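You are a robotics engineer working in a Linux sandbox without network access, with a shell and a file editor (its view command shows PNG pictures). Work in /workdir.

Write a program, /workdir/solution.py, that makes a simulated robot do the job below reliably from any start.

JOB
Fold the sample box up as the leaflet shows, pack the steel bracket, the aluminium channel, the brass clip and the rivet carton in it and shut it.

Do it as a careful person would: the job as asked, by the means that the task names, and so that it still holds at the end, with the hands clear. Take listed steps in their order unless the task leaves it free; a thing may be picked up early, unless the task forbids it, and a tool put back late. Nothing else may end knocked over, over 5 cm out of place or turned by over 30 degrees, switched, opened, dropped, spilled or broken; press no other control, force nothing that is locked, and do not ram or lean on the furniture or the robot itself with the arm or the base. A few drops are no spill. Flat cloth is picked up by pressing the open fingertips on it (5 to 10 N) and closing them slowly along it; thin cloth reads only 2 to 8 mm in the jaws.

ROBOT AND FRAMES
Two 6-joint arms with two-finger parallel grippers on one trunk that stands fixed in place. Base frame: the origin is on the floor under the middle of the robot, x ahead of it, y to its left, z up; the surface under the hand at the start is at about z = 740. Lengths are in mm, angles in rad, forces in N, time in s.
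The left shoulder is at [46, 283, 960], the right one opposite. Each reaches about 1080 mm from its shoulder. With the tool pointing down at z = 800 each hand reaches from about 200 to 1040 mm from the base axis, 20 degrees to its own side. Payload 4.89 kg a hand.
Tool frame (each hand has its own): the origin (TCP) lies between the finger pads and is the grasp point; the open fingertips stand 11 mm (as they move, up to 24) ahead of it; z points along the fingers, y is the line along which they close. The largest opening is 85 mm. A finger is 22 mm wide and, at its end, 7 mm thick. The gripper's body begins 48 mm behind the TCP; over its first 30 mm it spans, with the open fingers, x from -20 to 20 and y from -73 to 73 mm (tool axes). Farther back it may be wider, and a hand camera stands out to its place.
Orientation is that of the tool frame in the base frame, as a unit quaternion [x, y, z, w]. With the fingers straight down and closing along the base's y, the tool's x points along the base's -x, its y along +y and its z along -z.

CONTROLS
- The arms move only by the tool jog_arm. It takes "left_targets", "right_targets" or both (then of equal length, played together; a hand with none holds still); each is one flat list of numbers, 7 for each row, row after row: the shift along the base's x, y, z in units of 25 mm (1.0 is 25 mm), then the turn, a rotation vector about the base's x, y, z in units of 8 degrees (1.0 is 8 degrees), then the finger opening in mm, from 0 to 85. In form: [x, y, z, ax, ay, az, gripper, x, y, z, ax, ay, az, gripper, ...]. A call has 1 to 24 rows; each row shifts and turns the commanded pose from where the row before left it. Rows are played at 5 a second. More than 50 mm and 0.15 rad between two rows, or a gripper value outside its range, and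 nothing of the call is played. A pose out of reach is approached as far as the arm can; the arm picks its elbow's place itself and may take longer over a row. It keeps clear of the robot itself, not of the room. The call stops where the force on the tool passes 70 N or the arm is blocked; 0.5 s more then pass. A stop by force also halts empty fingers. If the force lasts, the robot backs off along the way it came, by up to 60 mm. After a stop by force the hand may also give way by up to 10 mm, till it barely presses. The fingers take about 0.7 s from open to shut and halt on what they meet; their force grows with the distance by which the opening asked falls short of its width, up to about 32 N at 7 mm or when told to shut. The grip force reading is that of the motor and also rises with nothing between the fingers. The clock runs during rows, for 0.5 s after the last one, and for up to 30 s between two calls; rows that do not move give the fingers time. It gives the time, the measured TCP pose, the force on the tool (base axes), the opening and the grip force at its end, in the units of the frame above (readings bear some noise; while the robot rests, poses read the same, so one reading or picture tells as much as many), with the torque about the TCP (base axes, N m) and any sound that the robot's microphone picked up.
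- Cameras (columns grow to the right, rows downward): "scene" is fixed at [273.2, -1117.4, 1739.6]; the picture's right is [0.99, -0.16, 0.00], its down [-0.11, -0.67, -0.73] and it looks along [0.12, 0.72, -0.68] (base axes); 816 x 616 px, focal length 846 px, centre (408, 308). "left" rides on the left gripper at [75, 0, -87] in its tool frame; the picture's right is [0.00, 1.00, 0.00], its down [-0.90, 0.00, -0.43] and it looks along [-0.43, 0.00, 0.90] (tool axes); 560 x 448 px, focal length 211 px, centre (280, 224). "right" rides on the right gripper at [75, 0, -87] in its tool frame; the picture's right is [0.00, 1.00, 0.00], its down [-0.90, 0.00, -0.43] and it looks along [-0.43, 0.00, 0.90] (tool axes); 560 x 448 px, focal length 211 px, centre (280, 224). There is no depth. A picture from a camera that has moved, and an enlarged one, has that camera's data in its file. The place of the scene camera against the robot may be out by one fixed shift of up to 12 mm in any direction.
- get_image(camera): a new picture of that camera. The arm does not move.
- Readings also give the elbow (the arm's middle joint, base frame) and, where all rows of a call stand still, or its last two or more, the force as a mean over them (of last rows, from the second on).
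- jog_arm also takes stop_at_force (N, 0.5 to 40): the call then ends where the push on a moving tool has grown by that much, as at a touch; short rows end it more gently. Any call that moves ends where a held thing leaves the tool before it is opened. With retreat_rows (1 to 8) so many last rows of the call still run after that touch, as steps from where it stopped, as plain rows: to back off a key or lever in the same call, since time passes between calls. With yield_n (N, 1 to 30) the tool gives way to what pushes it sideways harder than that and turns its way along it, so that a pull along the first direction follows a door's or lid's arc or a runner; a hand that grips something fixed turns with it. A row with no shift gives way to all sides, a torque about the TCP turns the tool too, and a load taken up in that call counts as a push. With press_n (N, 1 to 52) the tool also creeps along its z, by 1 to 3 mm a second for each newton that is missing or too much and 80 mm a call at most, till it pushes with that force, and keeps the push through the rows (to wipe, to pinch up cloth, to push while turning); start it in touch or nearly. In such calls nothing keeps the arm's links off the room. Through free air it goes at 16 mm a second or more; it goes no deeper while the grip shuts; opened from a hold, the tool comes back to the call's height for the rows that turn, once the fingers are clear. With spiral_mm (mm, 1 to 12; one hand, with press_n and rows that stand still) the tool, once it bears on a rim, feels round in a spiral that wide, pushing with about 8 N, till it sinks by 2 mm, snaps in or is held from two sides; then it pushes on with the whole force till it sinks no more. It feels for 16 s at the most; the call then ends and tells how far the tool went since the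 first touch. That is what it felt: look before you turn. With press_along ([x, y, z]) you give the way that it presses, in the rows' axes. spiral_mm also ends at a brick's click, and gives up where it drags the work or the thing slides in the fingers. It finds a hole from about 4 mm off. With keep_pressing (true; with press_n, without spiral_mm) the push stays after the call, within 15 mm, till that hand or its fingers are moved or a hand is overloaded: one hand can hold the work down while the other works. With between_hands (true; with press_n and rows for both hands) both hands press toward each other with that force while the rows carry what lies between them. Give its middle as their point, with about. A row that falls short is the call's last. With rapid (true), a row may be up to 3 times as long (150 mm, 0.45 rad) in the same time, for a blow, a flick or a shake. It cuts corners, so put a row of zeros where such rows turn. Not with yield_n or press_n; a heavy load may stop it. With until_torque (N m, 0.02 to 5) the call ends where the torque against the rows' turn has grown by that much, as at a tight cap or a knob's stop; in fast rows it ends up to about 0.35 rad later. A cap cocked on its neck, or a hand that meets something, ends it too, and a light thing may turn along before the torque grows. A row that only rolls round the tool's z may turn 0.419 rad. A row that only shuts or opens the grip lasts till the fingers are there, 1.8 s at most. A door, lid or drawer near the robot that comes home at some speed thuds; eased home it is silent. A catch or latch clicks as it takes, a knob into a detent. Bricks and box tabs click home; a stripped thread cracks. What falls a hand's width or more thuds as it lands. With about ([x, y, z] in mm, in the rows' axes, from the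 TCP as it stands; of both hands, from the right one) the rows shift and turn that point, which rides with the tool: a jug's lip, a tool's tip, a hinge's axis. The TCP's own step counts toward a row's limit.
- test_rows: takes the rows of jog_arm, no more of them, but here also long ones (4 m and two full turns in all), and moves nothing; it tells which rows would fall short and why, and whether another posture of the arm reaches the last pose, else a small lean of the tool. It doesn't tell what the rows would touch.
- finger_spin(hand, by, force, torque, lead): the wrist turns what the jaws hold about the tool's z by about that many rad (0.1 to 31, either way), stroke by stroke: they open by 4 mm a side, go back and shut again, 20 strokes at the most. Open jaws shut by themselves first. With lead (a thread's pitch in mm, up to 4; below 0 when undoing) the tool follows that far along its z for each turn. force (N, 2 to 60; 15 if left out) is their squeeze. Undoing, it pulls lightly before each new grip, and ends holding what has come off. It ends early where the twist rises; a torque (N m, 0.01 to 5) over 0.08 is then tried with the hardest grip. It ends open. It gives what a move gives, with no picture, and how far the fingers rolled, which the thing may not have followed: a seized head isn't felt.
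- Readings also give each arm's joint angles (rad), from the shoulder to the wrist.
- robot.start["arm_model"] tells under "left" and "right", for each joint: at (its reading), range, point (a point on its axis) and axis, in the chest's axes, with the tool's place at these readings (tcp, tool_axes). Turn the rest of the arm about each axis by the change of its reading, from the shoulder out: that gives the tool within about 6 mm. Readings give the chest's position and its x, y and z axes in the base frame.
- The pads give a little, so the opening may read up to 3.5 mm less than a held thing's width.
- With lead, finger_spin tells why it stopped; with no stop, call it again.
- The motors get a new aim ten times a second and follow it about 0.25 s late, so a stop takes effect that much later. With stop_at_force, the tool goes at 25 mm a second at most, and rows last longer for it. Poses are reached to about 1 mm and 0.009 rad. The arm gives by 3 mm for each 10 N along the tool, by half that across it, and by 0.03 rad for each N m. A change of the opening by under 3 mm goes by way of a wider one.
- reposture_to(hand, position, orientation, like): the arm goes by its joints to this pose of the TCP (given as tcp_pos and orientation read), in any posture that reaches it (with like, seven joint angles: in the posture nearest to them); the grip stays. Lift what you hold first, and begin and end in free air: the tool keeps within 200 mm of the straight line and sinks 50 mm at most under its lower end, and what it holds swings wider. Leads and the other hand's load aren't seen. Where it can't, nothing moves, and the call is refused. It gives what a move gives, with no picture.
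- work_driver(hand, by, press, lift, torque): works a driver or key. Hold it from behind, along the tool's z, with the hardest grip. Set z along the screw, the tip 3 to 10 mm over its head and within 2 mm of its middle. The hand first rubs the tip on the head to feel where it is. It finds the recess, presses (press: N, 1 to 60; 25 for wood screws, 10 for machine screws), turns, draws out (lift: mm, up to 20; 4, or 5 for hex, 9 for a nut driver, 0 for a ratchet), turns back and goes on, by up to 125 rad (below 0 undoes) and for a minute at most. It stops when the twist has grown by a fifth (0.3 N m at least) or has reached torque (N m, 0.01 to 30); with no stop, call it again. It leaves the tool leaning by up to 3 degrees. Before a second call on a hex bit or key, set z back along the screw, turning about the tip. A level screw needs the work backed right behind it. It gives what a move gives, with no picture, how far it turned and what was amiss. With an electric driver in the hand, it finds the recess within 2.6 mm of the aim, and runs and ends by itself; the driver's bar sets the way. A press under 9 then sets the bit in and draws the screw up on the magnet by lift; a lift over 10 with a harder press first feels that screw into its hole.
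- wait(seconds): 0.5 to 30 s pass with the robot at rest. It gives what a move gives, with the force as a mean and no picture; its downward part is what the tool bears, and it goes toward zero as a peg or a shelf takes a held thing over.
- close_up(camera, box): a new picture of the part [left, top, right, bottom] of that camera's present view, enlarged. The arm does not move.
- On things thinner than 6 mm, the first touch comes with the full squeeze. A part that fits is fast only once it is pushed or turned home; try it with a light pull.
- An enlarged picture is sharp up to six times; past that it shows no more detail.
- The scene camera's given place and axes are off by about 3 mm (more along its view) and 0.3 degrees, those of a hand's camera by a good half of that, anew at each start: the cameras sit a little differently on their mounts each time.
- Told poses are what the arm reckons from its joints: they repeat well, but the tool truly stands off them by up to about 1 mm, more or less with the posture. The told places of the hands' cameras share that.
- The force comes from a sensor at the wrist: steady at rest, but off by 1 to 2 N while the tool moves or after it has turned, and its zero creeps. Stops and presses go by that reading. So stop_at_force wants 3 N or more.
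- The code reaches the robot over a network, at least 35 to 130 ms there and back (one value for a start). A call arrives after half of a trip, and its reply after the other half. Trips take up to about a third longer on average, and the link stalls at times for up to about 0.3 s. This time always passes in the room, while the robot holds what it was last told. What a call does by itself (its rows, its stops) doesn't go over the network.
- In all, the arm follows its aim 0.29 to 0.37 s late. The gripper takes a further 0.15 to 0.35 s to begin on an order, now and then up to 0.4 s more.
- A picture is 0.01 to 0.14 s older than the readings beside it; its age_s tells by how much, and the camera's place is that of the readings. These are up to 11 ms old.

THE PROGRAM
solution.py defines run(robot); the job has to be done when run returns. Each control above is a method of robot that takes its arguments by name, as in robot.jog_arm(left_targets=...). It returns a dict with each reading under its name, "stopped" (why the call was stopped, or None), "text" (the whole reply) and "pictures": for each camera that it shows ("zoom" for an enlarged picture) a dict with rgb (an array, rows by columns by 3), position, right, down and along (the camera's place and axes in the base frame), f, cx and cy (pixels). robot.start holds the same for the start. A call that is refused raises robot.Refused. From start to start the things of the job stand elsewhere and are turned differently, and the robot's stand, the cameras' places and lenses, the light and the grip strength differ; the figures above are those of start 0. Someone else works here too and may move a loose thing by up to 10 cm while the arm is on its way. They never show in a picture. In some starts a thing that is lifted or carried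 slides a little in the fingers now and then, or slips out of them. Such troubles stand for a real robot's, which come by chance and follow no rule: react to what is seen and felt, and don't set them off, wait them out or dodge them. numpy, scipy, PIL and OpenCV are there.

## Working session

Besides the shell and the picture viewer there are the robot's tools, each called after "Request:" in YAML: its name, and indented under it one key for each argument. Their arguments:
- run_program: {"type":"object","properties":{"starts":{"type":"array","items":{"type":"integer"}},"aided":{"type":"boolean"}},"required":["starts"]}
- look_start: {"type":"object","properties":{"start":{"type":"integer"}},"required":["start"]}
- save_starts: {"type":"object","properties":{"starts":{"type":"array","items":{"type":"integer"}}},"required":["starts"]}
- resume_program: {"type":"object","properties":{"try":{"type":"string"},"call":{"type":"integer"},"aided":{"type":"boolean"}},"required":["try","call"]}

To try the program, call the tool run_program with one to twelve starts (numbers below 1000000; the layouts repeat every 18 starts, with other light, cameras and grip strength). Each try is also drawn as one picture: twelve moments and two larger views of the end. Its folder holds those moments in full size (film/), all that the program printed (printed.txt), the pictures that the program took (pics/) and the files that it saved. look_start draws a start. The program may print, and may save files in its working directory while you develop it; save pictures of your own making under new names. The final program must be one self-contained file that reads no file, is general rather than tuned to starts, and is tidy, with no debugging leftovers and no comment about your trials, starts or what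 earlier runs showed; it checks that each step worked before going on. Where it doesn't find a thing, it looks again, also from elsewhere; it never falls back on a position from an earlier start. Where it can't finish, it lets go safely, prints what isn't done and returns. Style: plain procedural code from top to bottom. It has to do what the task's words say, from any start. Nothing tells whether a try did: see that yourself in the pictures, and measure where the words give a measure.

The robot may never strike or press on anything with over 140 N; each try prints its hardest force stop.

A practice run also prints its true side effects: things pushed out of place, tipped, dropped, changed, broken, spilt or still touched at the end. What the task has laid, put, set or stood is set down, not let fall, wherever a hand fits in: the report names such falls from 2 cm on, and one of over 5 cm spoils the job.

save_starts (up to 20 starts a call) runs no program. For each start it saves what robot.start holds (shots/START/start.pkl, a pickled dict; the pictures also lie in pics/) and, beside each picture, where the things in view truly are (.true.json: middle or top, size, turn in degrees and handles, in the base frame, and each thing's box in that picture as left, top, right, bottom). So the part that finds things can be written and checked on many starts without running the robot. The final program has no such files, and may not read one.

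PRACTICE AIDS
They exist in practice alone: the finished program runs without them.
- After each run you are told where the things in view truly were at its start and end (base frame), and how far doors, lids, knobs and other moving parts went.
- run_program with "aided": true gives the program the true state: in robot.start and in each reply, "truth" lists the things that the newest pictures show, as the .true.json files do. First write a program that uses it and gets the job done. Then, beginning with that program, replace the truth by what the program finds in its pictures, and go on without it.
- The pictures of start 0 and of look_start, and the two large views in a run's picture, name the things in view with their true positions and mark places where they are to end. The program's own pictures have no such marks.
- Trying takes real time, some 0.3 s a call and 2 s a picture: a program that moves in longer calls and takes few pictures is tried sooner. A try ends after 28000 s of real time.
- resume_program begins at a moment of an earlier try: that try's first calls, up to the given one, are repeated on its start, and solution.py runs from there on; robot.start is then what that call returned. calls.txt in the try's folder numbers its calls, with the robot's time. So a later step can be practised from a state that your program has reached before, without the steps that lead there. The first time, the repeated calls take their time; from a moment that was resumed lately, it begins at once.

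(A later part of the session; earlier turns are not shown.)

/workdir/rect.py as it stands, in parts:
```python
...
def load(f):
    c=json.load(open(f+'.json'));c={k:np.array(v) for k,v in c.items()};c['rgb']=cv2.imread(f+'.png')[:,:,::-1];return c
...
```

```bash
cd /workdir && cat lib.py && cat fold.py && cat solution.py
```

```text
import numpy as np, time, re
from scipy.spatial.transform import Rotation as Rot
HANDS=('left','right')
S={}
def init(robot,ctr=None,th=None,grip=None):
    S['robot']=robot; S['last']=robot.start; S['t0']=time.time()
    for h in HANDS: sync(h); S[h]['g']=min(85,robot.start[h+'_opening']) if grip is None else grip[HANDS.index(h)]
    if ctr is not None: setbox(ctr,th)
def setbox(ctr,th):
    S['c']=np.array([ctr[0],ctr[1],740.]); S['R']=Rot.from_euler('z',th,degrees=True)
def sync(h):
    r=S['last']; S.setdefault(h,{}); S[h]['p']=np.array(r[h+'_tcp_pos']); S[h]['R']=Rot.from_quat(r[h+'_orientation'])
def W(p): return S['c']+S['R'].apply(p)
def B(p): return S['R'].inv().apply(np.array(p)-S['c'])
def ori(yaw=0,lean=0,toward=0):
    "tool down, spun by yaw; wrist leaned by lean toward azimuth (box frame, degrees)"
    a=np.radians(toward)
    return Rot.from_rotvec(np.radians(lean)*np.array([-np.sin(a),np.cos(a),0]))*Rot.from_euler('z',yaw,degrees=True)*Rot.from_quat([0,1,0,0])
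def P(p,R,g,off=(0,0,0),n=1):
    "waypoint in box frame: tool point off at p"
    return (W(np.array(p,float)-R.apply(off)),S['R']*R,g,n)
def rows(paths,step=45,turn=0.14):
    out={h:[(S[h]['p'],S[h]['R'],S[h]['g'])] for h in paths}
    for i in range(max(len(v) for v in paths.values())):
        n=1;d={}
        for h,v in paths.items():
            p,R,g,m=v[min(i,len(v)-1)];p0,R0,_=out[h][-1]
            dr=(R*R0.inv()).as_rotvec();d[h]=(p0,R0,p-p0,dr,g)
            n=max(n,m if i<len(v) else 1,int(np.ceil(np.linalg.norm(p-p0)/step)),int(np.ceil(np.linalg.norm(dr)/turn)))
        for h,(p0,R0,dp,dr,g) in d.items():
            out[h]+=[(p0+dp*k/n,Rot.from_rotvec(dr*k/n)*R0,g) for k in range(1,n+1)]
    return {h:v[1:] for h,v in out.items()}
def go(left=None,right=None,tag='',step=45,turn=0.14,**kw):
    paths={h:(v if isinstance(v,list) else [v]) for h,v in (('left',left),('right',right)) if v is not None}
    todo=rows(paths,step,turn)
    while any(todo.values()):
        T={}
        for h,v in todo.items():
            T[h+'_targets']=t=[]
            for p,R,g in v[:24]:
                t+=[*map(float,(p-S[h]['p'])/25),*map(float,np.degrees((R*S[h]['R'].inv()).as_rotvec())/8),float(g)]
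                S[h].update(p=p,R=R,g=g)
        S['last']=r=S['robot'].jog_arm(**T,**kw)
        extra=[l for l in r['text'].split('\n') if not l.startswith(('t:','left_','right_','chest','left joints','right joints','stops so far'))]
        if extra: print('   !',' | '.join(extra).replace('the force on the tool changed by as much as was asked; the commanded pose now lies on the row\'s line, as far along as the tool got','touch').replace('; the commanded pose is now the measured one','')[:400])
        if r['stopped'] and 'left the tool' in r['stopped']:
            k=int(re.search(r'in row (\d+)',r['text']).group(1))
            rest={h:[(*q,1) for q in todo[h][k-1:]] if h in todo else [(S[h]['p'],S[h]['R'],S[h]['g'],1)] for h in HANDS}
            for h in HANDS: sync(h)
            todo=rows(rest);continue
        if r['stopped']: break
        todo={h:v[24:] for h,v in todo.items()}
    if tag is not None: report(tag,paths)
    for h in HANDS if r['stopped'] else paths:
        if r['stopped'] or 'press_n' in kw or 'yield_n' in kw: sync(h)
    if r['stopped'] and 'stop_at_force' not in kw: zoom();raise RuntimeError('stopped')
    return r
def report(tag,hs=HANDS):
    r=S['last'];s=f"{tag} t{r['t']:.0f}/{time.time()-S['t0']:.0f}"
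    for h in hs:
        e=S['R'].inv().apply(np.array(r[h+'_tcp_pos'])-S[h]['p']);a=np.degrees((Rot.from_quat(r[h+'_orientation'])*S[h]['R'].inv()).magnitude())
        s+=f" {h[0]} p{f(B(r[h+'_tcp_pos']))} e{f(e)} a{a:.1f} F{f(S['R'].inv().apply(r[h+'_ft_force']))} g{r[h+'_opening']}"
    print(s)
def f(v): return '('+','.join(f'{x:.1f}' for x in v)+')'
def project(c,p):
    d=np.array(p)-c['position'];z=d@c['along'];return np.stack([c['cx']+c['f']*(d@c['right'])/z,c['cy']+c['f']*(d@c['down'])/z],-1)
def truth(r):
    s=''
    for t in r.get('truth',[]):
        if t['name']=='sample box': s+=f" box{f(B(t['centre']))} yaw{t['yaw']} tilt{t['tilt']};"
        elif 'now' in t and abs(t['now']-S.setdefault('ang',{}).get(t['name'],0))>1.2: s+=f" {t['name'][11:]}={t['now']:.0f};";S['ang'][t['name']]=t['now']
    print('   T',s)
def zoom(p=(0,0,20),half=150,cam='scene'):
    if cam!='scene' or 'cam' not in S:
        c=S['robot'].start['pictures'].get('scene') if cam=='scene' else None
        c=c or S['robot'].get_image(camera=cam)['pictures'][cam]
        if cam=='scene': S['cam']=c
    else: c=S['cam']
    u,v=project(c,W(p));k=half*c['f']/((W(p)-c['position'])@c['along']);H,Wd=c['rgb'].shape[:2]
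    r=S['robot'].close_up(camera=cam,box=[int(max(0,u-k*1.32)),int(max(0,v-k)),int(min(Wd,u+k*1.32)),int(min(H,v+k))])
    truth(r);return r
def tipz(g):
    "how far the fingertips stand ahead of the TCP at opening g"
    return 24-56.9+np.sqrt(57.15**2-(g/2-5.3)**2)*1.0 if False else float(np.interp(g,[0,20,40,60,85],[24,22.9,20.7,17.3,11]))
def boxnow(r):
    for t in r['truth']:
        if t['name']=='sample box': return B(t['centre'])
def w(s=0.5,tag='w'):
    S['last']=S['robot'].wait(seconds=s);report(tag)

def see(cam='left'): truth(S['robot'].get_image(camera=cam))
def resume(robot,ctr,th,grip,n=17):
    import pickle
    init(robot,ctr,th,grip);S['cam']=pickle.load(open(f'/workdir/shots/{n}/start.pkl','rb'))['pictures']['scene']
from lib import *
TIP=(0,0,24)
def other(h): return 'left' if h=='right' else 'right'
def tip(h,off=TIP,measured=False):
    if measured:
        r=S['last'];return B(np.array(r[h+'_tcp_pos'])+Rot.from_quat(r[h+'_orientation']).apply(off))
    return B(S[h]['p']+S[h]['R'].apply(off))
def force(h): return S['R'].inv().apply(S['last'][h+'_ft_force'])
def rise(h,z=90,g=None):
    p=tip(h);return P((p[0],p[1],max(z,p[2])),S['R'].inv()*S[h]['R'],S[h]['g'] if g is None else g,TIP)
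def look(p=None,half=None): return zoom(S.get("at",(0,0,20)) if p is None else p,half or S.get("half",150))
def reach(g): return float(np.interp(g,[0,20,40,60,85],[24,23.7,22,18.7,11.5]))

def pry(h,hinge,out,width,spot,RH,push=15,press=11):
    hinge=np.array([*hinge,0.]);out=np.array([*out,0.]);up=np.array([0,0,1.]);o=other(h)
    R=ori(0 if out[0] else (90 if h=='left' else -90))
    C=R.inv().apply(-10*out)+TIP
    def at(d,z,n=1): return P(hinge+d*out+z*up,R,0,C,n)
    away=np.array([0,110 if o=='left' else -110,0]);p=tip(o)
    go(**{h:[rise(h,70),rise(h,70),at(width+5,70,2),at(width+5,70,2),at(width+5,6)],o:[rise(o,70),P(away+(p[0],p[1],70),RH,0,TIP),P(away+(*spot,70),RH,0,TIP),P((*spot,70),RH,0,TIP),P((*spot,14),RH,0,TIP)]},tag='near')
    go(**{h:at(width+5,-4,8)},stop_at_force=3,tag=None)
    floor=tip(h)[2];f0=force(h)
    radial=S[h]['p'][:2]-(60,420 if h=='left' else -420);dig=-0.1*S['R'].apply(out)[:2]@radial/np.linalg.norm(radial)
    go(**{o:P((*spot,3-press),RH,0,TIP,n=4),h:[at(width+5,floor+2),at(width+2,floor+1)]},tag='hold')
    d=width-6;z=floor+0.6+9*dig
    go(**{h:at(d,z,4)},tag='pre')
    for i in range(4):
        F=(force(h)-f0)@out
        if F>push-2 or S.get('dry'): break
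        step=np.clip((push-F)/1.4,1,5);d-=step
        z+=floor+0.6-tip(h,C,True)[2]+1.4*step*dig
        go(**{h:at(d,z,2)},tag='pre')
    edge=(tip(h,C,True)-hinge)@out;shift=edge-width+0.5;r=d-shift;print('shift',shift,'r',r)
    go(**{h:[at(edge+0.3,floor+0.6,2),at(edge+0.3,floor-1.5,2)]},tag='down')
    def arc(a): a=np.radians(a);return at(shift+r*np.cos(a),z+width*np.sin(a))
    go(**{h:[at(d,z,2)]+[arc(a) for a in (4,9,14,20,27,35)]},tag='35')
    go(**{h:[at(shift+width-2,z+width*.5),at(shift+width+5,10),at(shift+width+4,2.5)]},tag=None);look()
    def arc(a): a=np.radians(a);return at(shift+(width-4)*np.cos(a),min(width*(np.sin(a)-.2),width*.72))
    go(**{h:[arc(a) for a in (15,22,30,38,46,55)]},tag='55')
    go(**{h:[arc(a) for a in (65,78,90)]},tag='90')
    return lambda d,z,n=1:at(d+shift,z,n)

def crease(h,at,r,angle,hold):
    def arc(a): a=np.radians(a);return at(r*np.cos(a)+1.5*np.sin(a),1.5+r*np.sin(a)-1.5*np.cos(a))
    go(**{h:[arc(a) for a in np.linspace(100,angle,7)]},tag='crease');w(hold)
    look()
    go(**{h:[arc(a) for a in np.linspace(angle-15,65,5)]},tag=None)
    look()

def side(s):
    at=pry('right',(s*81.5,0),(s,0),48.5,(-s*50,0),ori(0,35,90+s*15))
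    crease('right',at,36,165,8)

def hold(h,spot,RH,press=5):
    return [rise(h,70),P((*spot,70),RH,0,TIP,n=2),P((*spot,12),RH,0,TIP),P((*spot,3-press),RH,0,TIP,n=3)]

def ear(h,s,e,gap,secs):
    "s: side, e: +1 front, -1 back"
    R=ori(90 if h=='left' else -90)
    def at(x,y,z,g=45,n=1): return P((s*(x+g/2),e*y,z+reach(g)),R,g,n=n)
    def pinch(g,z=22,n=1): return at(85-g,60,z,g,n)
    go(**{h:[rise(h,65),at(130,95,65,n=3),at(130,95,9),at(112,122,9),at(88,140,9),at(64,134,10),at(51,115,14,n=2),at(52,94,19,n=2),at(57,80,22),at(62,62,22)]},tag='sweep')
    go(**{h:[pinch(30,n=2),pinch(20,n=2),pinch(gap,n=3)]},tag='pinch');w(secs);look()
    go(**{h:[pinch(22,n=3),pinch(30,n=2),pinch(30,65)]},tag=None);look()

def front():
    at=pry('left',(0,86.6),(0,1),101.4,(0,-40),ori(0,35,-90),push=8,press=7)
    look((0,80,20))
    def arc(a,r=95,z=0): a=np.radians(a);return at(r*np.cos(a)+1.5*np.sin(a),z+1.5+r*np.sin(a)-1.5*np.cos(a))
    go(left=[arc(78),arc(90,88)],tag='90');look((0,80,20))
    go(left=[arc(a,38,48) for a in (105,120,135)],tag='135');look((0,80,20))
    go(left=[arc(a,34,48) for a in (150,165,175)],tag='175');look((0,80,20))

def lock():
    R=ori(0);RH=ori(0,35,-90)
    def at(g,z,y=89,n=1): return P((0,y-g/2,z+reach(g)),R,g,n=n)
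    go(left=P((0,66,56),R,0,TIP),right=rise('right',20),tag='spin');sync('right')
    go(right=[P((0,0,12),RH,0,TIP),P((0,0,-6),RH,0,TIP,n=3)],tag='hold')
    go(left=[at(36,57,92,n=4),at(36,45,90),at(36,8,n=6)],tag='down');see()
    go(left=[at(30,8,n=2),at(24,9,n=2),at(18,11,n=2),at(12,14,n=2),at(3,18,84.5,n=2),at(3,26,84.5,n=4)],tag='shut');see()
    go(left=[at(3,15,84.5,n=2),at(24,15,95,n=4),at(24,62,95),at(0,62,83,n=3)],tag='out');see()
    for z in (48,45,42,39):
        go(left=at(0,z,83,n=3),tag='press');see()
    go(left=at(0,70,83),tag='up');see()

def wing(s,secs):
    at=pry('right',(s*77.3,-228),(s,0),40.2,(-s*42,-222),ori(0,37,90+s*15),push=17,press=14)
    crease('right',at,28,178,secs)

def locate():
    r=look((0,-100,20),260);T={t['name']:np.array(t['centre']) for t in r['truth'] if 'centre' in t}
    c=T['sample box'];d=c-T.get('sample box lid',c-S['R'].apply([0,1,0]));setbox(c,np.degrees(np.arctan2(d[1],d[0]))-90);print('box',c,S['R'].as_euler('xyz',degrees=True)[2])
def flap(angle,secs):
    at=pry('right',(0,-298),(0,-1),40,(0,-190),ori(0,30,90),push=17,press=13)
    crease('right',at,28,angle,secs)

def pack(c,yaw,width,slot):
    "yaw: direction of the long side in the base frame"
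    a=(yaw-S['R'].as_euler('xyz',degrees=True)[2]+90)%180-90;p=B((*c,740));R=ori(a)
    go(left=[rise('left',100),P((p[0],p[1],100),R,width+24,TIP),P((p[0],p[1],30),R,width+24,TIP),P((p[0],p[1],2),R,width+24,TIP,n=3)],tag='at')
    go(left=P((p[0],p[1],2),R,width-12,TIP),tag='grip')
    go(left=[P((p[0],p[1],70),R,width-12,TIP,n=3),P((*slot,70),ori(),width-12,TIP),P((*slot,12),ori(),width-12,TIP),P((*slot,5),ori(),width-12,TIP,n=2)],tag='down')
    go(left=[P((*slot,5),ori(),width+8,TIP,n=2),P((*slot,80),ori(),width+8,TIP,n=3)],tag=None)

def raise_lid():
    RH=ori(0,45,90)
    go(left=[P((-81.5,20,80),RH,0,TIP),P((-81.5,20,57),RH,0,TIP),P((-81.5,20,41),RH,0,TIP,n=3)],tag='hold')
    def T(y,z,lean,g,n=1): return P((0,y,z),ori(0,lean,-90),g,(0,g/2+3,reach(g)),n)
    def arc(a,r,lean=48,g=0,n=1): a=np.radians(a);return T(-86.6-r*np.cos(a)-1.5*np.sin(a),1.5+r*np.sin(a),lean,g,n)
    def flap(a,g,out=0,n=1):
        Q=Rot.from_euler('x',-a,degrees=True);p=np.array([0,-211.4,0])+(14+out)*np.array([0,-.6,.8])
        return P(Q.apply(p)+(0,-86.6,1.5),Q*ori(0,37,-90),g,TIP,n)
    go(right=[flap(0,26,50,3),flap(0,26,0,3),flap(0,0)],tag='pinch')
    go(right=[flap(a,0) for a in (3,8,15,22,30,38,46,54,60)],tag='60');look()
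    go(right=[flap(a,0) for a in (52,44,36,30)]+[flap(30,26,0,3),flap(30,26,45)],tag='free');look()
    go(right=[T(-330,170,30,0),T(-330,75,60,0),arc(21,190,60),arc(30,190,60)],tag='30');look()
    go(right=[arc(a,r,58,55) for a,r in ((40,185),(50,180),(60,175),(70,160),(76,135),(82,110),(88,100))],tag='88');look()
    go(right=[cup(e) for e in (90,80,70,62,55)],tag='e55');look()
def cup(e,n=1):
    e=np.radians(e);y=-86.6+50*np.cos(e)-1.5*np.sin(e);z=49.6+50*np.sin(e)+1.5*np.cos(e)
    return P((0,y+1.5,z),ori(0,min(58,np.degrees(np.arccos((y+88.1)/57))),-90),55,(0,29.5,reach(55)),n)
def behind(a,r,lean=58,g=55,n=1):
    a=np.radians(a);return P((0,-86.6-r*np.cos(a)-1.5*np.sin(a),1.5+r*np.sin(a)),ori(0,lean,-90),g,(0,g/2+3,reach(g)),n)
def shut():
    RH=ori(0,58,90);E=(0,-4,24)
    go(right=[cup(70),cup(90)]+[behind(a,100) for a in (75,60,45)],tag='slack')
    go(left=[P((-81.5,20,60),ori(0,45,90),0,TIP,2),P((-81.5,40,80),ori(0,45,90),0,TIP),P((-70,115,70),RH,0,TIP),P((0,105,38),RH,0,E),P((0,88.5,36),RH,0,E,n=3)],tag='stop');look()
    go(right=[behind(a,100) for a in (55,65,75,85)]+[cup(e) for e in (90,80,70,62,55)],tag='e55');look()
    go(right=[cup(e) for e in (48,41,34,27,21,16)],tag='e16');look()
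    RH=ori(0,35,90)
    go(left=[P((0,125,36),ori(0,58,90),0,E,2),P((0,125,90),RH,0,E),P((0,99,84),RH,0,E),P((0,86,72),RH,0,E,n=2),P((0,68,68),RH,0,E,n=3)],tag='flap');look()
    go(left=P((0,69,58),RH,0,E,n=3),right=cup(11),tag='in');look()
    go(left=[P((0,90,60),RH,0,E,n=2),P((0,95,100),RH,0,E)],tag='off');look()
    go(right=[cup(e,2) for e in (7,3,0,-3)],tag='e0');look()
    go(left=[P((0,55,100),RH,0,E),P((0,55,60),RH,0,E,n=3),P((0,55,50),RH,0,E,n=3)],tag='press');look()
    go(left=rise('left',120),right=rise('right',120));look();w(10);look()
import sys; sys.path.insert(0,'/workdir')
from fold import *
def run(robot):
    resume(robot,(484,-184),1.6,(0,55));S['left']['p']=S['left']['p']-(0,0,10.4)
    S['at']=(0,0,50);S['half']=130;shut()
```

```bash
cd /workdir && cat dry.py rect.py mont.py v.sh; ls runs | tail -5; ls runs/032_start17; cat shots/0/pics/000_scene.true.json | head -c 3000
```

```text
"Kinematic stand-in for the robot: reports clearances and joint limits along the rows."
import numpy as np,pickle,json,sys,inspect
from scipy.spatial.transform import Rotation as Rot
from scipy.spatial.distance import cdist
J=[0,1,3,4,5,6]
def rod(a,t):
    K=np.array([[0,-a[2],a[1]],[a[2],0,-a[0]],[-a[1],a[0],0]]);return np.eye(3)+np.sin(t)*K+(1-np.cos(t))*K@K
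def fk(m,q):
    R=np.eye(3);t=np.array([0,0,960.]);pts=[];ax=[]
    for j,a in zip(J,q):
        p=np.array(m['point'][j]);v=np.array(m['axis'][j]);v=v/np.linalg.norm(v)
        pts.append(R@p+t);ax.append(R@v);Q=rod(v,a-m['at'][j]);t=R@(p-Q@p)+t;R=R@Q
    return R@m['tcp']+t,R@np.array(m['tool_axes']).T,np.array(pts),np.array(ax)
def ik(m,q,p,R):
    q=q.copy();rg=np.array(m['range'])[J]
    for i in range(25):
        P,Q,pts,ax=fk(m,q);e=np.r_[(p-P)/300,Rot.from_matrix(R@Q.T).as_rotvec()]
        if np.abs(e).max()<5e-4: break
        Jm=np.vstack([np.cross(ax,P-pts).T/300,ax.T])
        q=np.clip(q+np.clip(Jm.T@np.linalg.solve(Jm@Jm.T+1e-4*np.eye(6),e),-.3,.3),rg[:,0],rg[:,1])
    return q,np.abs(e).max()*300
def seg(a,b,r): return [(*(a+(b-a)*t),r) for t in np.linspace(0,1,max(2,int(np.linalg.norm(b-a)/(r*.6))+1))]
def spheres(m,q,g):
    P,R,pts,ax=fk(m,q);u=lambda v:v/np.linalg.norm(v)
    e2=pts[2]+ax[1]*((pts[1]-pts[2])@ax[1]);w=P-242*R[:,2]
    A=seg(pts[1],e2,58)+seg(e2,pts[2],58)+seg(pts[2],pts[3],42)+seg(pts[3]-15*u(pts[4]-pts[3]),pts[4],43)+seg(pts[4]-18*u(w-pts[4]),w,43)+seg(w-18*R[:,2],P-105*R[:,2],40)
    z=np.interp(g,[0,20,40,60,85],[24,23.7,22,18.7,11.5]);H=[];a=np.array
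    for s in (1,-1):
        for x in (-5,5): H+=seg(a([x,s*(g/2+4),z-6]),a([x,s*(g/2+7),z-36]),6.5)
        H+=seg(a([0,s*(g/2+13),z-50]),a([0,s*(47+g*.1),-74-g*.12]),18)+seg(a([0,s*(g/2+10),z-48]),a([0,s*12,-80]),19)
        H+=[(s*80,0,-98,25)]+seg(a([s*35,0,-110]),a([s*70,0,-100]),10)
    H+=[(0,0,-80,32)]
    H=a(H);H[:,:3]=H[:,:3]@R.T+P
    return np.vstack([a(A),H]),len(A)
LEAF={4:((915,-160),-100),7:((812,-250),-86)}
def things(s):
    d={}
    for c in ['scene','left','right']:
        for t in json.load(open(f'/workdir/shots/{s}/pics/000_{c}.true.json'))['things']: d[t['name']]=t
    return d
class Fake:
    Refused=RuntimeError
    def __init__(s,n,warn=20):
        s.start=pickle.load(open(f'/workdir/shots/{n}/start.pkl','rb'));s.r=dict(s.start);s.m=s.start['arm_model'];s.T=things(n);s.warn=warn
        s.r['truth']=[s.T['sample box']];s.r['text']=''
        s.q={h:np.array(s.m[h]['at'])[J] for h in s.m};s.calls=0;s.log=[]
        c,y=(s.T['box leaflet']['centre'][:2],s.T['box leaflet']['yaw']) if 'box leaflet' in s.T else LEAF[n]
        y=np.radians(y);u=np.array([np.cos(y),np.sin(y),0]);v=np.array([-np.sin(y),np.cos(y),0])
        s.leaf=np.array([np.array([*c,740])+a*u+(-96+b*135)*v+[0,0,265*b] for a in np.linspace(-210,210,29) for b in np.linspace(0,1,20)])
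    def jog_arm(s,left_targets=None,right_targets=None,**kw):
        s.calls+=1;T={h:np.reshape(v,(-1,7)) for h,v in (('left',left_targets),('right',right_targets)) if v is not None}
        n=len(next(iter(T.values())));assert n<=24;r=s.r=dict(s.r);r['stopped']=None
        w=dict(arms=999,leaf=999,table=999,plate=999,reach=999,wrist=999)
        for i in range(n):
            for h,v in T.items():
                assert np.linalg.norm(v[i,:3])*25<=50 and np.radians(np.linalg.norm(v[i,3:6])*8)<=.42
                p=r[h+'_tcp_pos']=np.array(r[h+'_tcp_pos'])+v[i,:3]*25
                R=Rot.from_rotvec(np.radians(v[i,3:6]*8))*Rot.from_quat(r[h+'_orientation']);r[h+'_orientation']=R.as_quat();r[h+'_opening']=v[i,6]
                s.q[h],e=ik(s.m[h],s.q[h],p,R.as_matrix())
                w['reach']=min(w['reach'],-e if e>1 else np.degrees(s.q[h][2]));w['wrist']=min(w['wrist'],np.degrees(abs(np.sin(s.q[h][4]))))
            (A,na),(B,nb)=[spheres(s.m[h],s.q[h],r[h+'_opening']) for h in ('left','right')]
            w['arms']=min(w['arms'],(cdist(A[:,:3],B[:,:3])-A[:,3:]-B[:,3]).min());C=np.vstack([A,B])
            w['leaf']=min(w['leaf'],(cdist(C[:,:3],s.leaf)-C[:,3:]).min());D=C[C[:,3]>7]
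            w['table']=min(w['table'],(D[:,2]-D[:,3]-740).min()+10)
            w['plate']=min(w['plate'],(np.hypot(np.maximum(0,C[:,0]-165),np.maximum(0,C[:,2]-798))-C[:,3]).min())
        r['t']+=n*.2+.6
        bad={k:round(float(v)) for k,v in w.items() if v<s.warn}
        if bad: s.log.append((bad,'<'.join(f'{f.function}:{f.lineno}' for f in inspect.stack()[2:6] if f.function not in('<module>','main'))))
        return r
    def wait(s,seconds): s.r['t']+=seconds;s.r['stopped']=None;return s.r
    def close_up(s,**k): return s.r
    def get_image(s,**k): return s.r
if __name__=='__main__':
    import runpy,io,contextlib
    for n in sys.argv[1:]:
        F=Fake(int(n))
        with contextlib.redirect_stdout(io.StringIO()):
            import lib;lib.S['dry']=True
            runpy.run_path('/workdir/solution.py')['run'](F)
        print(n,'t',round(F.r['t']),'calls',F.calls)
        for l in F.log: print('  ',*l)
import json,numpy as np,cv2,sys
def load(f):
    c=json.load(open(f+'.json'));c={k:np.array(v) for k,v in c.items()};c['rgb']=cv2.imread(f+'.png')[:,:,::-1];return c
def proj(c,P):
    d=P-c['position'];z=d@c['along'];return np.stack([c['cx']+c['f']*(d@c['right'])/z,c['cy']+c['f']*(d@c['down'])/z],-1)
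def rect(c,ctr,th,xr,yr,z,s):
    Y,X=np.meshgrid(np.arange(yr[0],yr[1],1/s),np.arange(xr[0],xr[1],1/s))
    P=np.stack([ctr[0]+X*np.cos(th)-Y*np.sin(th),ctr[1]+X*np.sin(th)+Y*np.cos(th),X*0+z],-1)
    uv=(proj(c,P)-0.5).astype(np.float32)
    return cv2.remap(np.ascontiguousarray(c['rgb']),uv[...,0],uv[...,1],cv2.INTER_CUBIC)
import sys
from PIL import Image
out=sys.argv[1]; n=int(sys.argv[2]); sc=float(sys.argv[3]); fs=sys.argv[4:]
ims=[Image.open(f).convert('RGB') for f in fs]
w=max(i.width for i in ims);h=max(i.height for i in ims)
W=Image.new('RGB',(w*n,h*((len(ims)+n-1)//n)))
for i,m in enumerate(ims): W.paste(m,(w*(i%n),h*(i//n)))
W.resize((int(W.width*sc),int(W.height*sc)),Image.LANCZOS).save(out)
#!/bin/bash
# usage: v.sh cols scale [pattern]
d=$(ls -d runs/* | tail -1); python3 mont.py pics/a.png $1 $2 $(ls $d/pics/*.png | grep -v 000_ | grep -E "${3:-.}")
028_start17
029_start17
030_start17
031_start17
032_start17
calls.txt
film
film.png
pics
printed.txt
solution.py
{"time_s": 0.0, "things": [{"name": "sample box", "centre": [460.0, -190.0, 741.0], "size": [163.0, 173.0, 3.0], "yaw": -178.0, "tilt": 0, "foot_top_z": [740.0, 743.0], "box": [364, 317, 488, 409]}, {"name": "steel bracket", "centre": [378.0, 75.0, 749.0], "size": [60.0, 34.0, 19.0], "yaw": 72.0, "tilt": 0, "foot_top_z": [740.0, 759.0], "box": [341, 248, 365, 273]}, {"name": "sample box inside", "top": [460.0, -191.0, 743.0], "size": [136.0, 136.0], "yaw": -178.0}, {"name": "aluminium channel", "centre": [320.0, 60.0, 749.0], "size": [32.0, 56.0, 19.0], "yaw": 0.0, "tilt": 0, "foot_top_z": [740.0, 759.0], "box": [311, 252, 332, 282]}, {"name": "brass clip", "centre": [443.0, 52.0, 749.0], "size": [34.0, 30.0, 19.0], "yaw": -106.0, "tilt": 0, "foot_top_z": [740.0, 759.0], "box": [381, 252, 400, 273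]}, {"name": "rivet carton", "centre": [441.0, 207.0, 749.0], "size": [55.0, 36.0, 19.0], "yaw": -161.0, "tilt": 0, "foot_top_z": [740.0, 759.0], "box": [360, 199, 394, 224]}, {"name": "sample box left side", "centre": [565.0, -186.0, 741.0], "moves": "turns", "axis": [0.04, -1.0, 0.0], "pivot": [541.0, -187.0, 741.0], "now": 0.0, "shut_open": [90.0, 0.0], "box": [461, 314, 517, 392]}, {"name": "box leaflet", "centre": [748.0, -268.0, 873.0], "size": [420.0, 193.0, 265.0], "yaw": -72.0, "tilt": 0, "foot_top_z": [740.0, 1005.0], "box": [491, 157, 791, 498]}, {"name": "sample box left back ear", "centre": [569.0, -296.0, 741.0], "handles": [[560.0, -317.0, 741.0]], "moves": "turns", "axis": [-1.0, -0.04, 0.0], "pivot": [569.0, -269.0, 741.0], "now": 0.0, "shut_open": [90.0, 0.0], "box": [489, 386, 522, 419]}, {"name": "sample box left front ear", "centre": [561.0, -73.0, 741.0], "handles": [[550.0, -51.0, 741.0]], "moves": "turns", "axis": [1.0, 0.04, 0.0], "pivot": [563.0, -102.0, 741.0], "now": -0.0, "shut_open": [90.0, 0.0], "box": [454, 292, 487, 317]}, {"name": "sample box back wall", "centre": [464.0, -300.0, 741.0], "moves": "turns", "axis": [-1.0, -0.04, 0.0], "pivot": [463.0, -276.0, 741.0], "now": -0.0, "shut_open": [90.0, 0.0], "box": [383, 392, 496, 435]}, {"name": "sample box front wall", "centre": [456.0, -79.0, 741.0], "moves": "turns", "axis": [1.0, 0.04, 0.0], "pivot": [456.0, -103.0, 741.0], "now": -0.0, "shut_open": [90.0, 0.0], "box": [359, 297, 460, 330]}, {"name": "sample box wall top", "centre": [455.0, -52.0, 741.0], "moves": "turns", "axis": [1.0, 0.04, 0.0], "pivot": [455.0, -55.0, 741.0], "now": -0.0, "shut_open": [90.0, 0.0], "box": [361, 295, 451, 310]}, {"name": "sample box inner wall", "centre": [454.0, -25.0, 741.0], "handles": [[453.0, -9.0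, 741.0]], "moves": "turns", "axis": [1.0, 0.04, 0.0], "pivot": [454.0, -48.0, 741.0], "now": 0.0, "shut_open": [90.0, 0.0], "box": [358, 278, 450, 308]}, {"name": "sample box right side", "centre": [354.0, -194.0, 741.0], "moves": "turns", "axis": [-0.04, 1.0, 0.0], "pivot": [378.0, -193.0, 741.0], "now": 0.0, "shut_open": [90.0, 0.0], "box": [336, 332, 383, 413]}, {"name": "sample box l
```

View /workdir/start0/pics/000_scene.png

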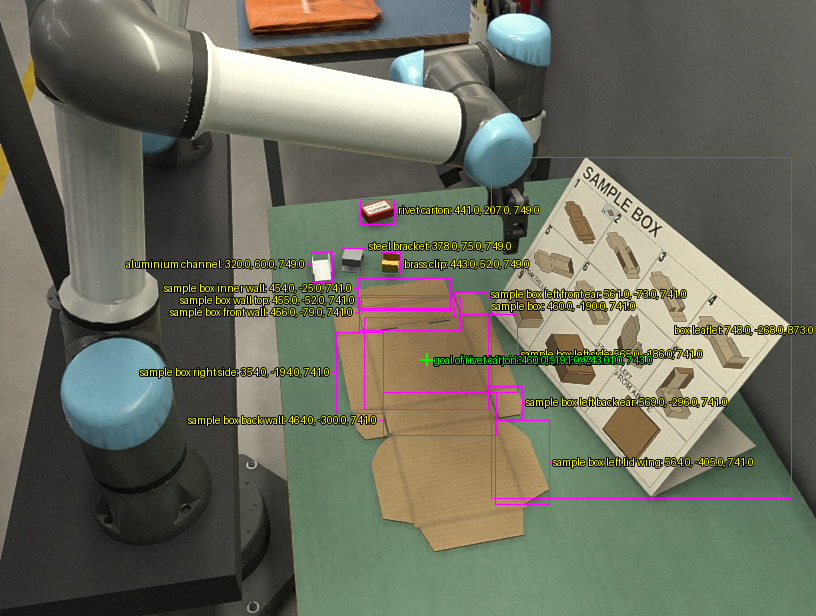

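```bash
cd /workdir && python3 mont.py pics/all.png 5 0.48 $(for i in $(seq 0 17); do echo shots/$i/pics/000_scene.png; done); ls pics; python3 -c "
import pickle
s=pickle.load(open('shots/0/start.pkl','rb'))
print(s.keys()); print(s['text'][:1500]); print({k:(type(v),getattr(v,'shape',v)) for k,v in s['pictures']['left'].items()})
"
```

```text
a.png
all.png
b.png
m0.png
m1.png
m2.png
dict_keys(['stopped', 'text', 't', 'left_tcp_pos', 'left_orientation', 'left_ft_force', 'left_ft_torque', 'left_opening', 'left_grip_force', 'left_joint angles', 'left_elbow', 'right_tcp_pos', 'right_orientation', 'right_ft_force', 'right_ft_torque', 'right_opening', 'right_grip_force', 'right_joint angles', 'right_elbow', 'chest position', 'chest axes', 'pictures', 'arm_model'])
t: 0.0
left_tcp_pos: [663.0, 225.1, 1070.5]
left_orientation: [0.0, 1.0, 0.0, 0.001]
left_ft_force: [0.0, 0.0, 0.0]
left_ft_torque: [0.0, 0.0, 0.0]
left_opening: 85.3
left_grip_force: 0.1
left_joint angles: [0.099, 0.312, 0.0, 1.393, 1.705, 1.571, 0.099]
left_elbow: [189.0, 400.1, 1364.8]
right_tcp_pos: [568.7, -188.5, 995.1]
right_orientation: [0.001, 1.0, 0.0, -0.001]
right_ft_force: [0.0, 0.0, 0.0]
right_ft_torque: [0.0, 0.0, 0.0]
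right_opening: 85.3
right_grip_force: 0.1
right_joint angles: [0.185, 0.183, 0.0, 1.754, 1.936, 1.571, 0.185]
right_elbow: [134.9, -399.0, 1378.0]
chest position: [0.0, -0.1, 960.0]
chest axes: [[1.0, 0.0, 0.0], [0.0, 1.0, 0.0], [0.0, 0.0, 1.0]]
{'position': (<class 'numpy.ndarray'>, (3,)), 'right': (<class 'numpy.ndarray'>, (3,)), 'down': (<class 'numpy.ndarray'>, (3,)), 'along': (<class 'numpy.ndarray'>, (3,)), 'f': (<class 'float'>, 211.2), 'cx': (<class 'float'>, 280.0), 'cy': (<class 'float'>, 224.0), 'age_s': (<class 'float'>, 0.051), 'rgb': (<class 'numpy.ndarray'>, (448, 560, 3))}
```

View /workdir/runs/032_start17/film.png

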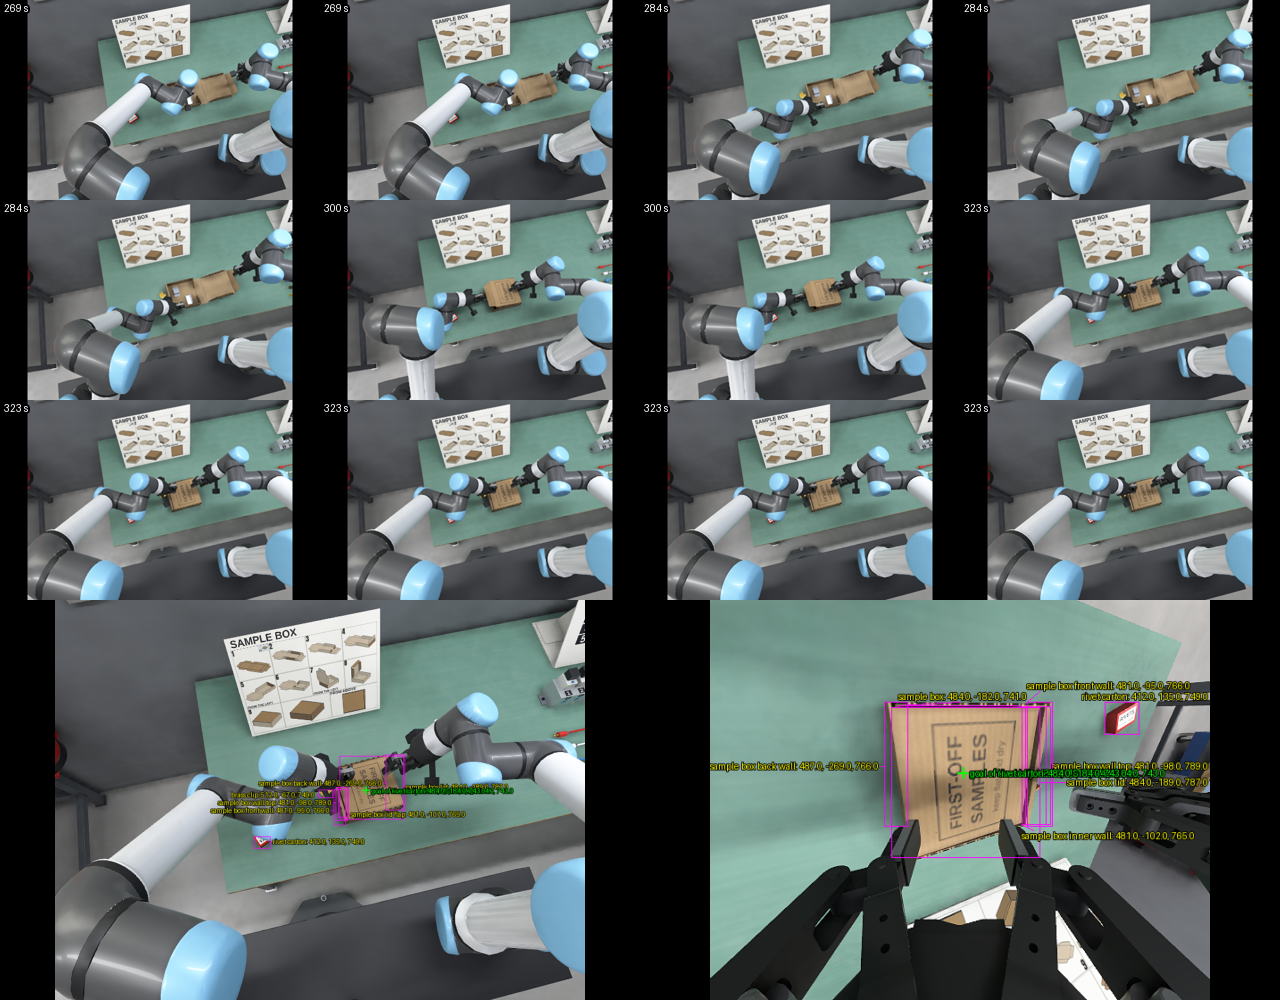

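View /workdir/pics/all.png

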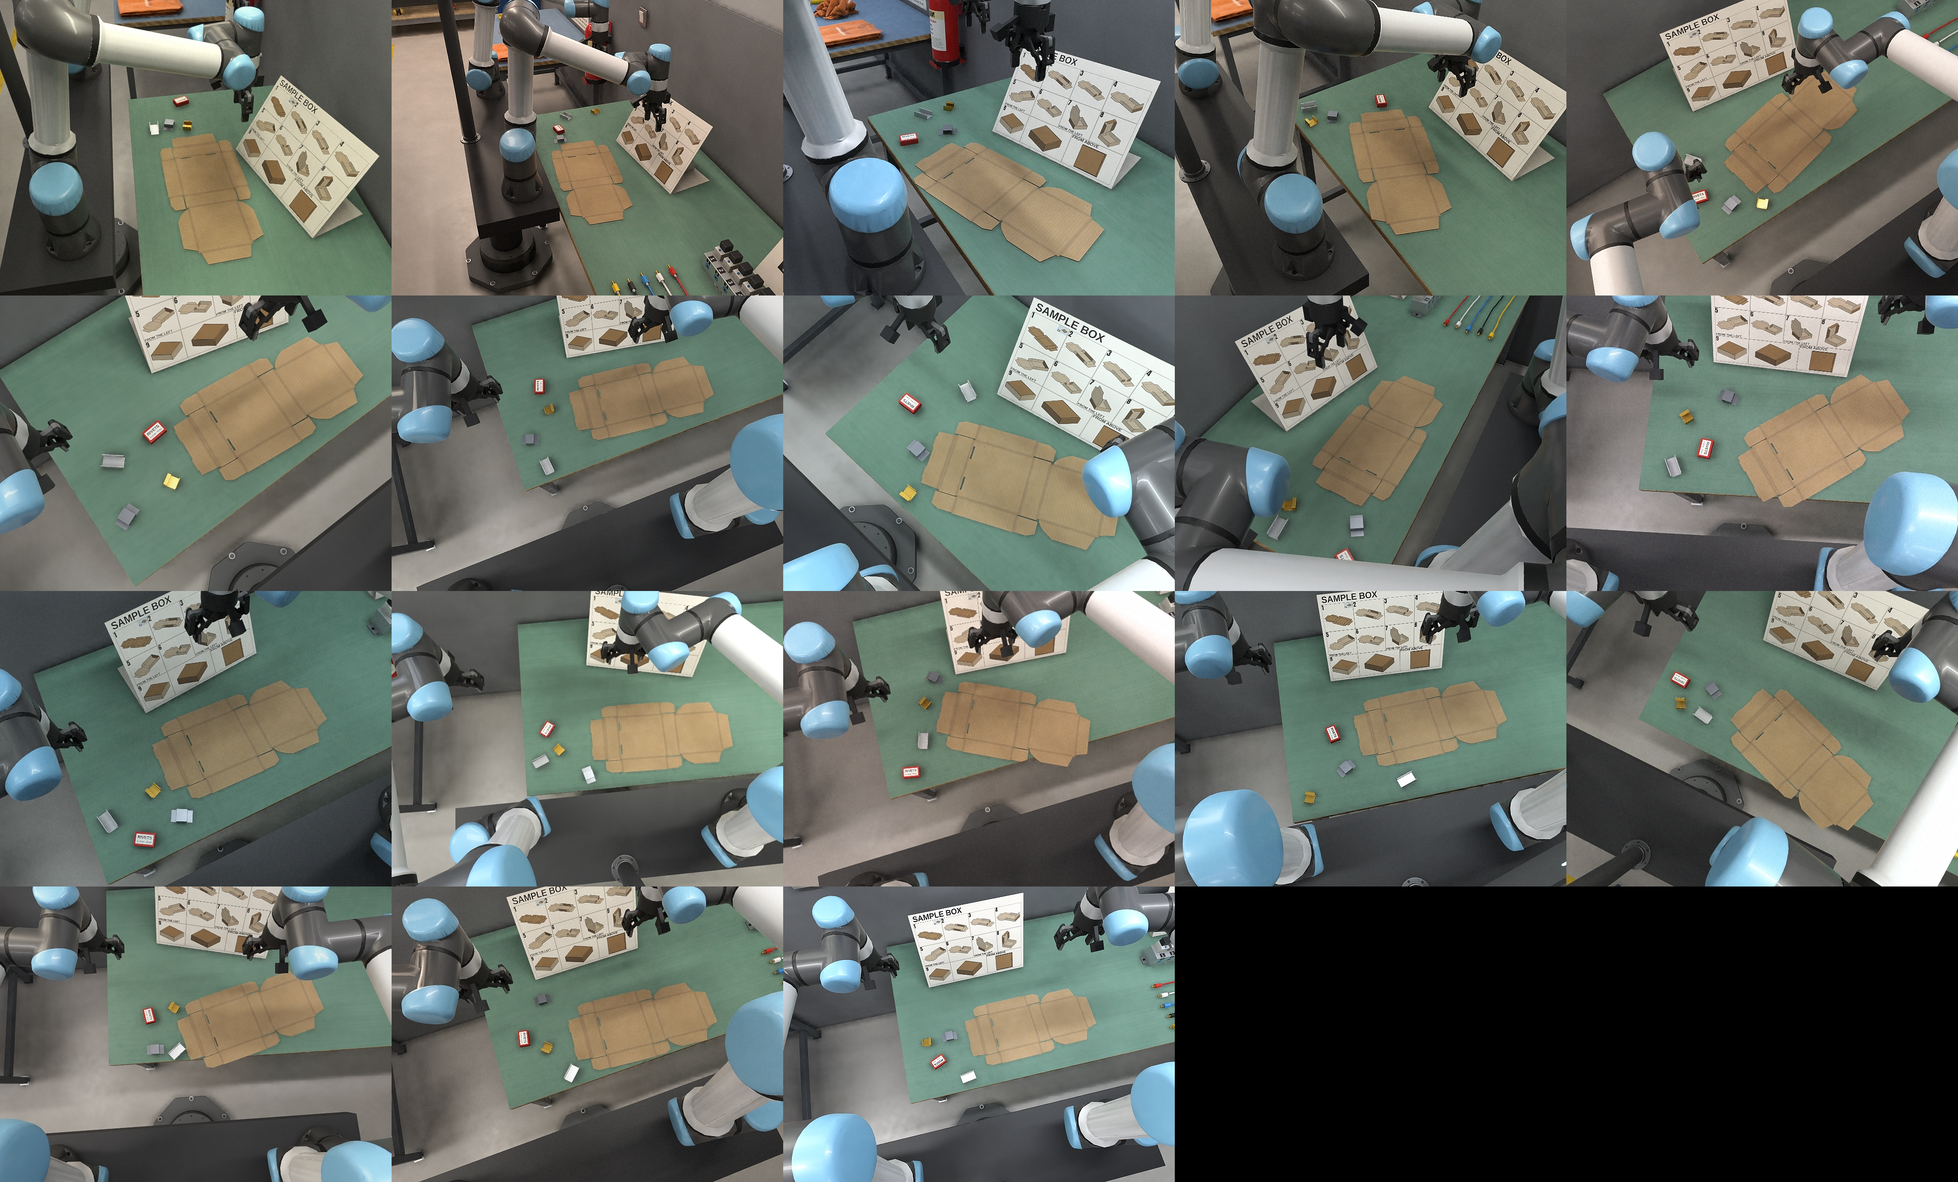

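```bash
cd /workdir && ls runs; ls runs/002*/pics; cat runs/002*/solution.py | head -40
```

```text
002_start2
003_start2
004_start10
005_start10
006_start10
007_start10
008_start10
009_start10
010_start10
011_start10
012_start10
013_start10
014_start10
015_start10
016_start10
017_start17
018_start17
019_start17
020_start17
021_start17
022_start17
023_start17
024_start17
025_start17
026_start17
027_start17
028_start17
029_start17
030_start17
031_start17
032_start17
000_left.json
000_left.png
000_right.json
000_right.png
000_scene.json
000_scene.png
002_scene.json
002_scene.png
import numpy as np, json, pickle
def run(robot):
    r=robot.jog_arm(right_targets=[-0.5,-1.5,0.5,0,0,0,85]*10, left_targets=[0,1,0.5,0,0,0,85]*10)
    print(r['text'])
    print(r.keys())
    r=robot.get_image(camera='scene')
    T={t['name']:t for t in r['truth']}
    for t in T.values(): print(t)
    l,t,rr,b=T['box leaflet']['box']
    z=robot.close_up(camera='scene',box=[l,t,rr,b])
    print(z['text'], z['pictures']['zoom']['rgb'].shape)
    w=(rr-l);h=b-t
    for j in range(2):
        for i in range(2):
            robot.close_up(camera='scene',box=[int(l+i*w*.42),int(t+j*h*.42),int(l+i*w*.42+w*.58),int(t+j*h*.42+h*.58)])
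    robot.close_up(camera='scene',box=[260,280,680,560])
    robot.close_up(camera='scene',box=[260,280,480,460])
    robot.close_up(camera='scene',box=[440,370,680,560])
    robot.close_up(camera='scene',box=[220,200,380,320])
```

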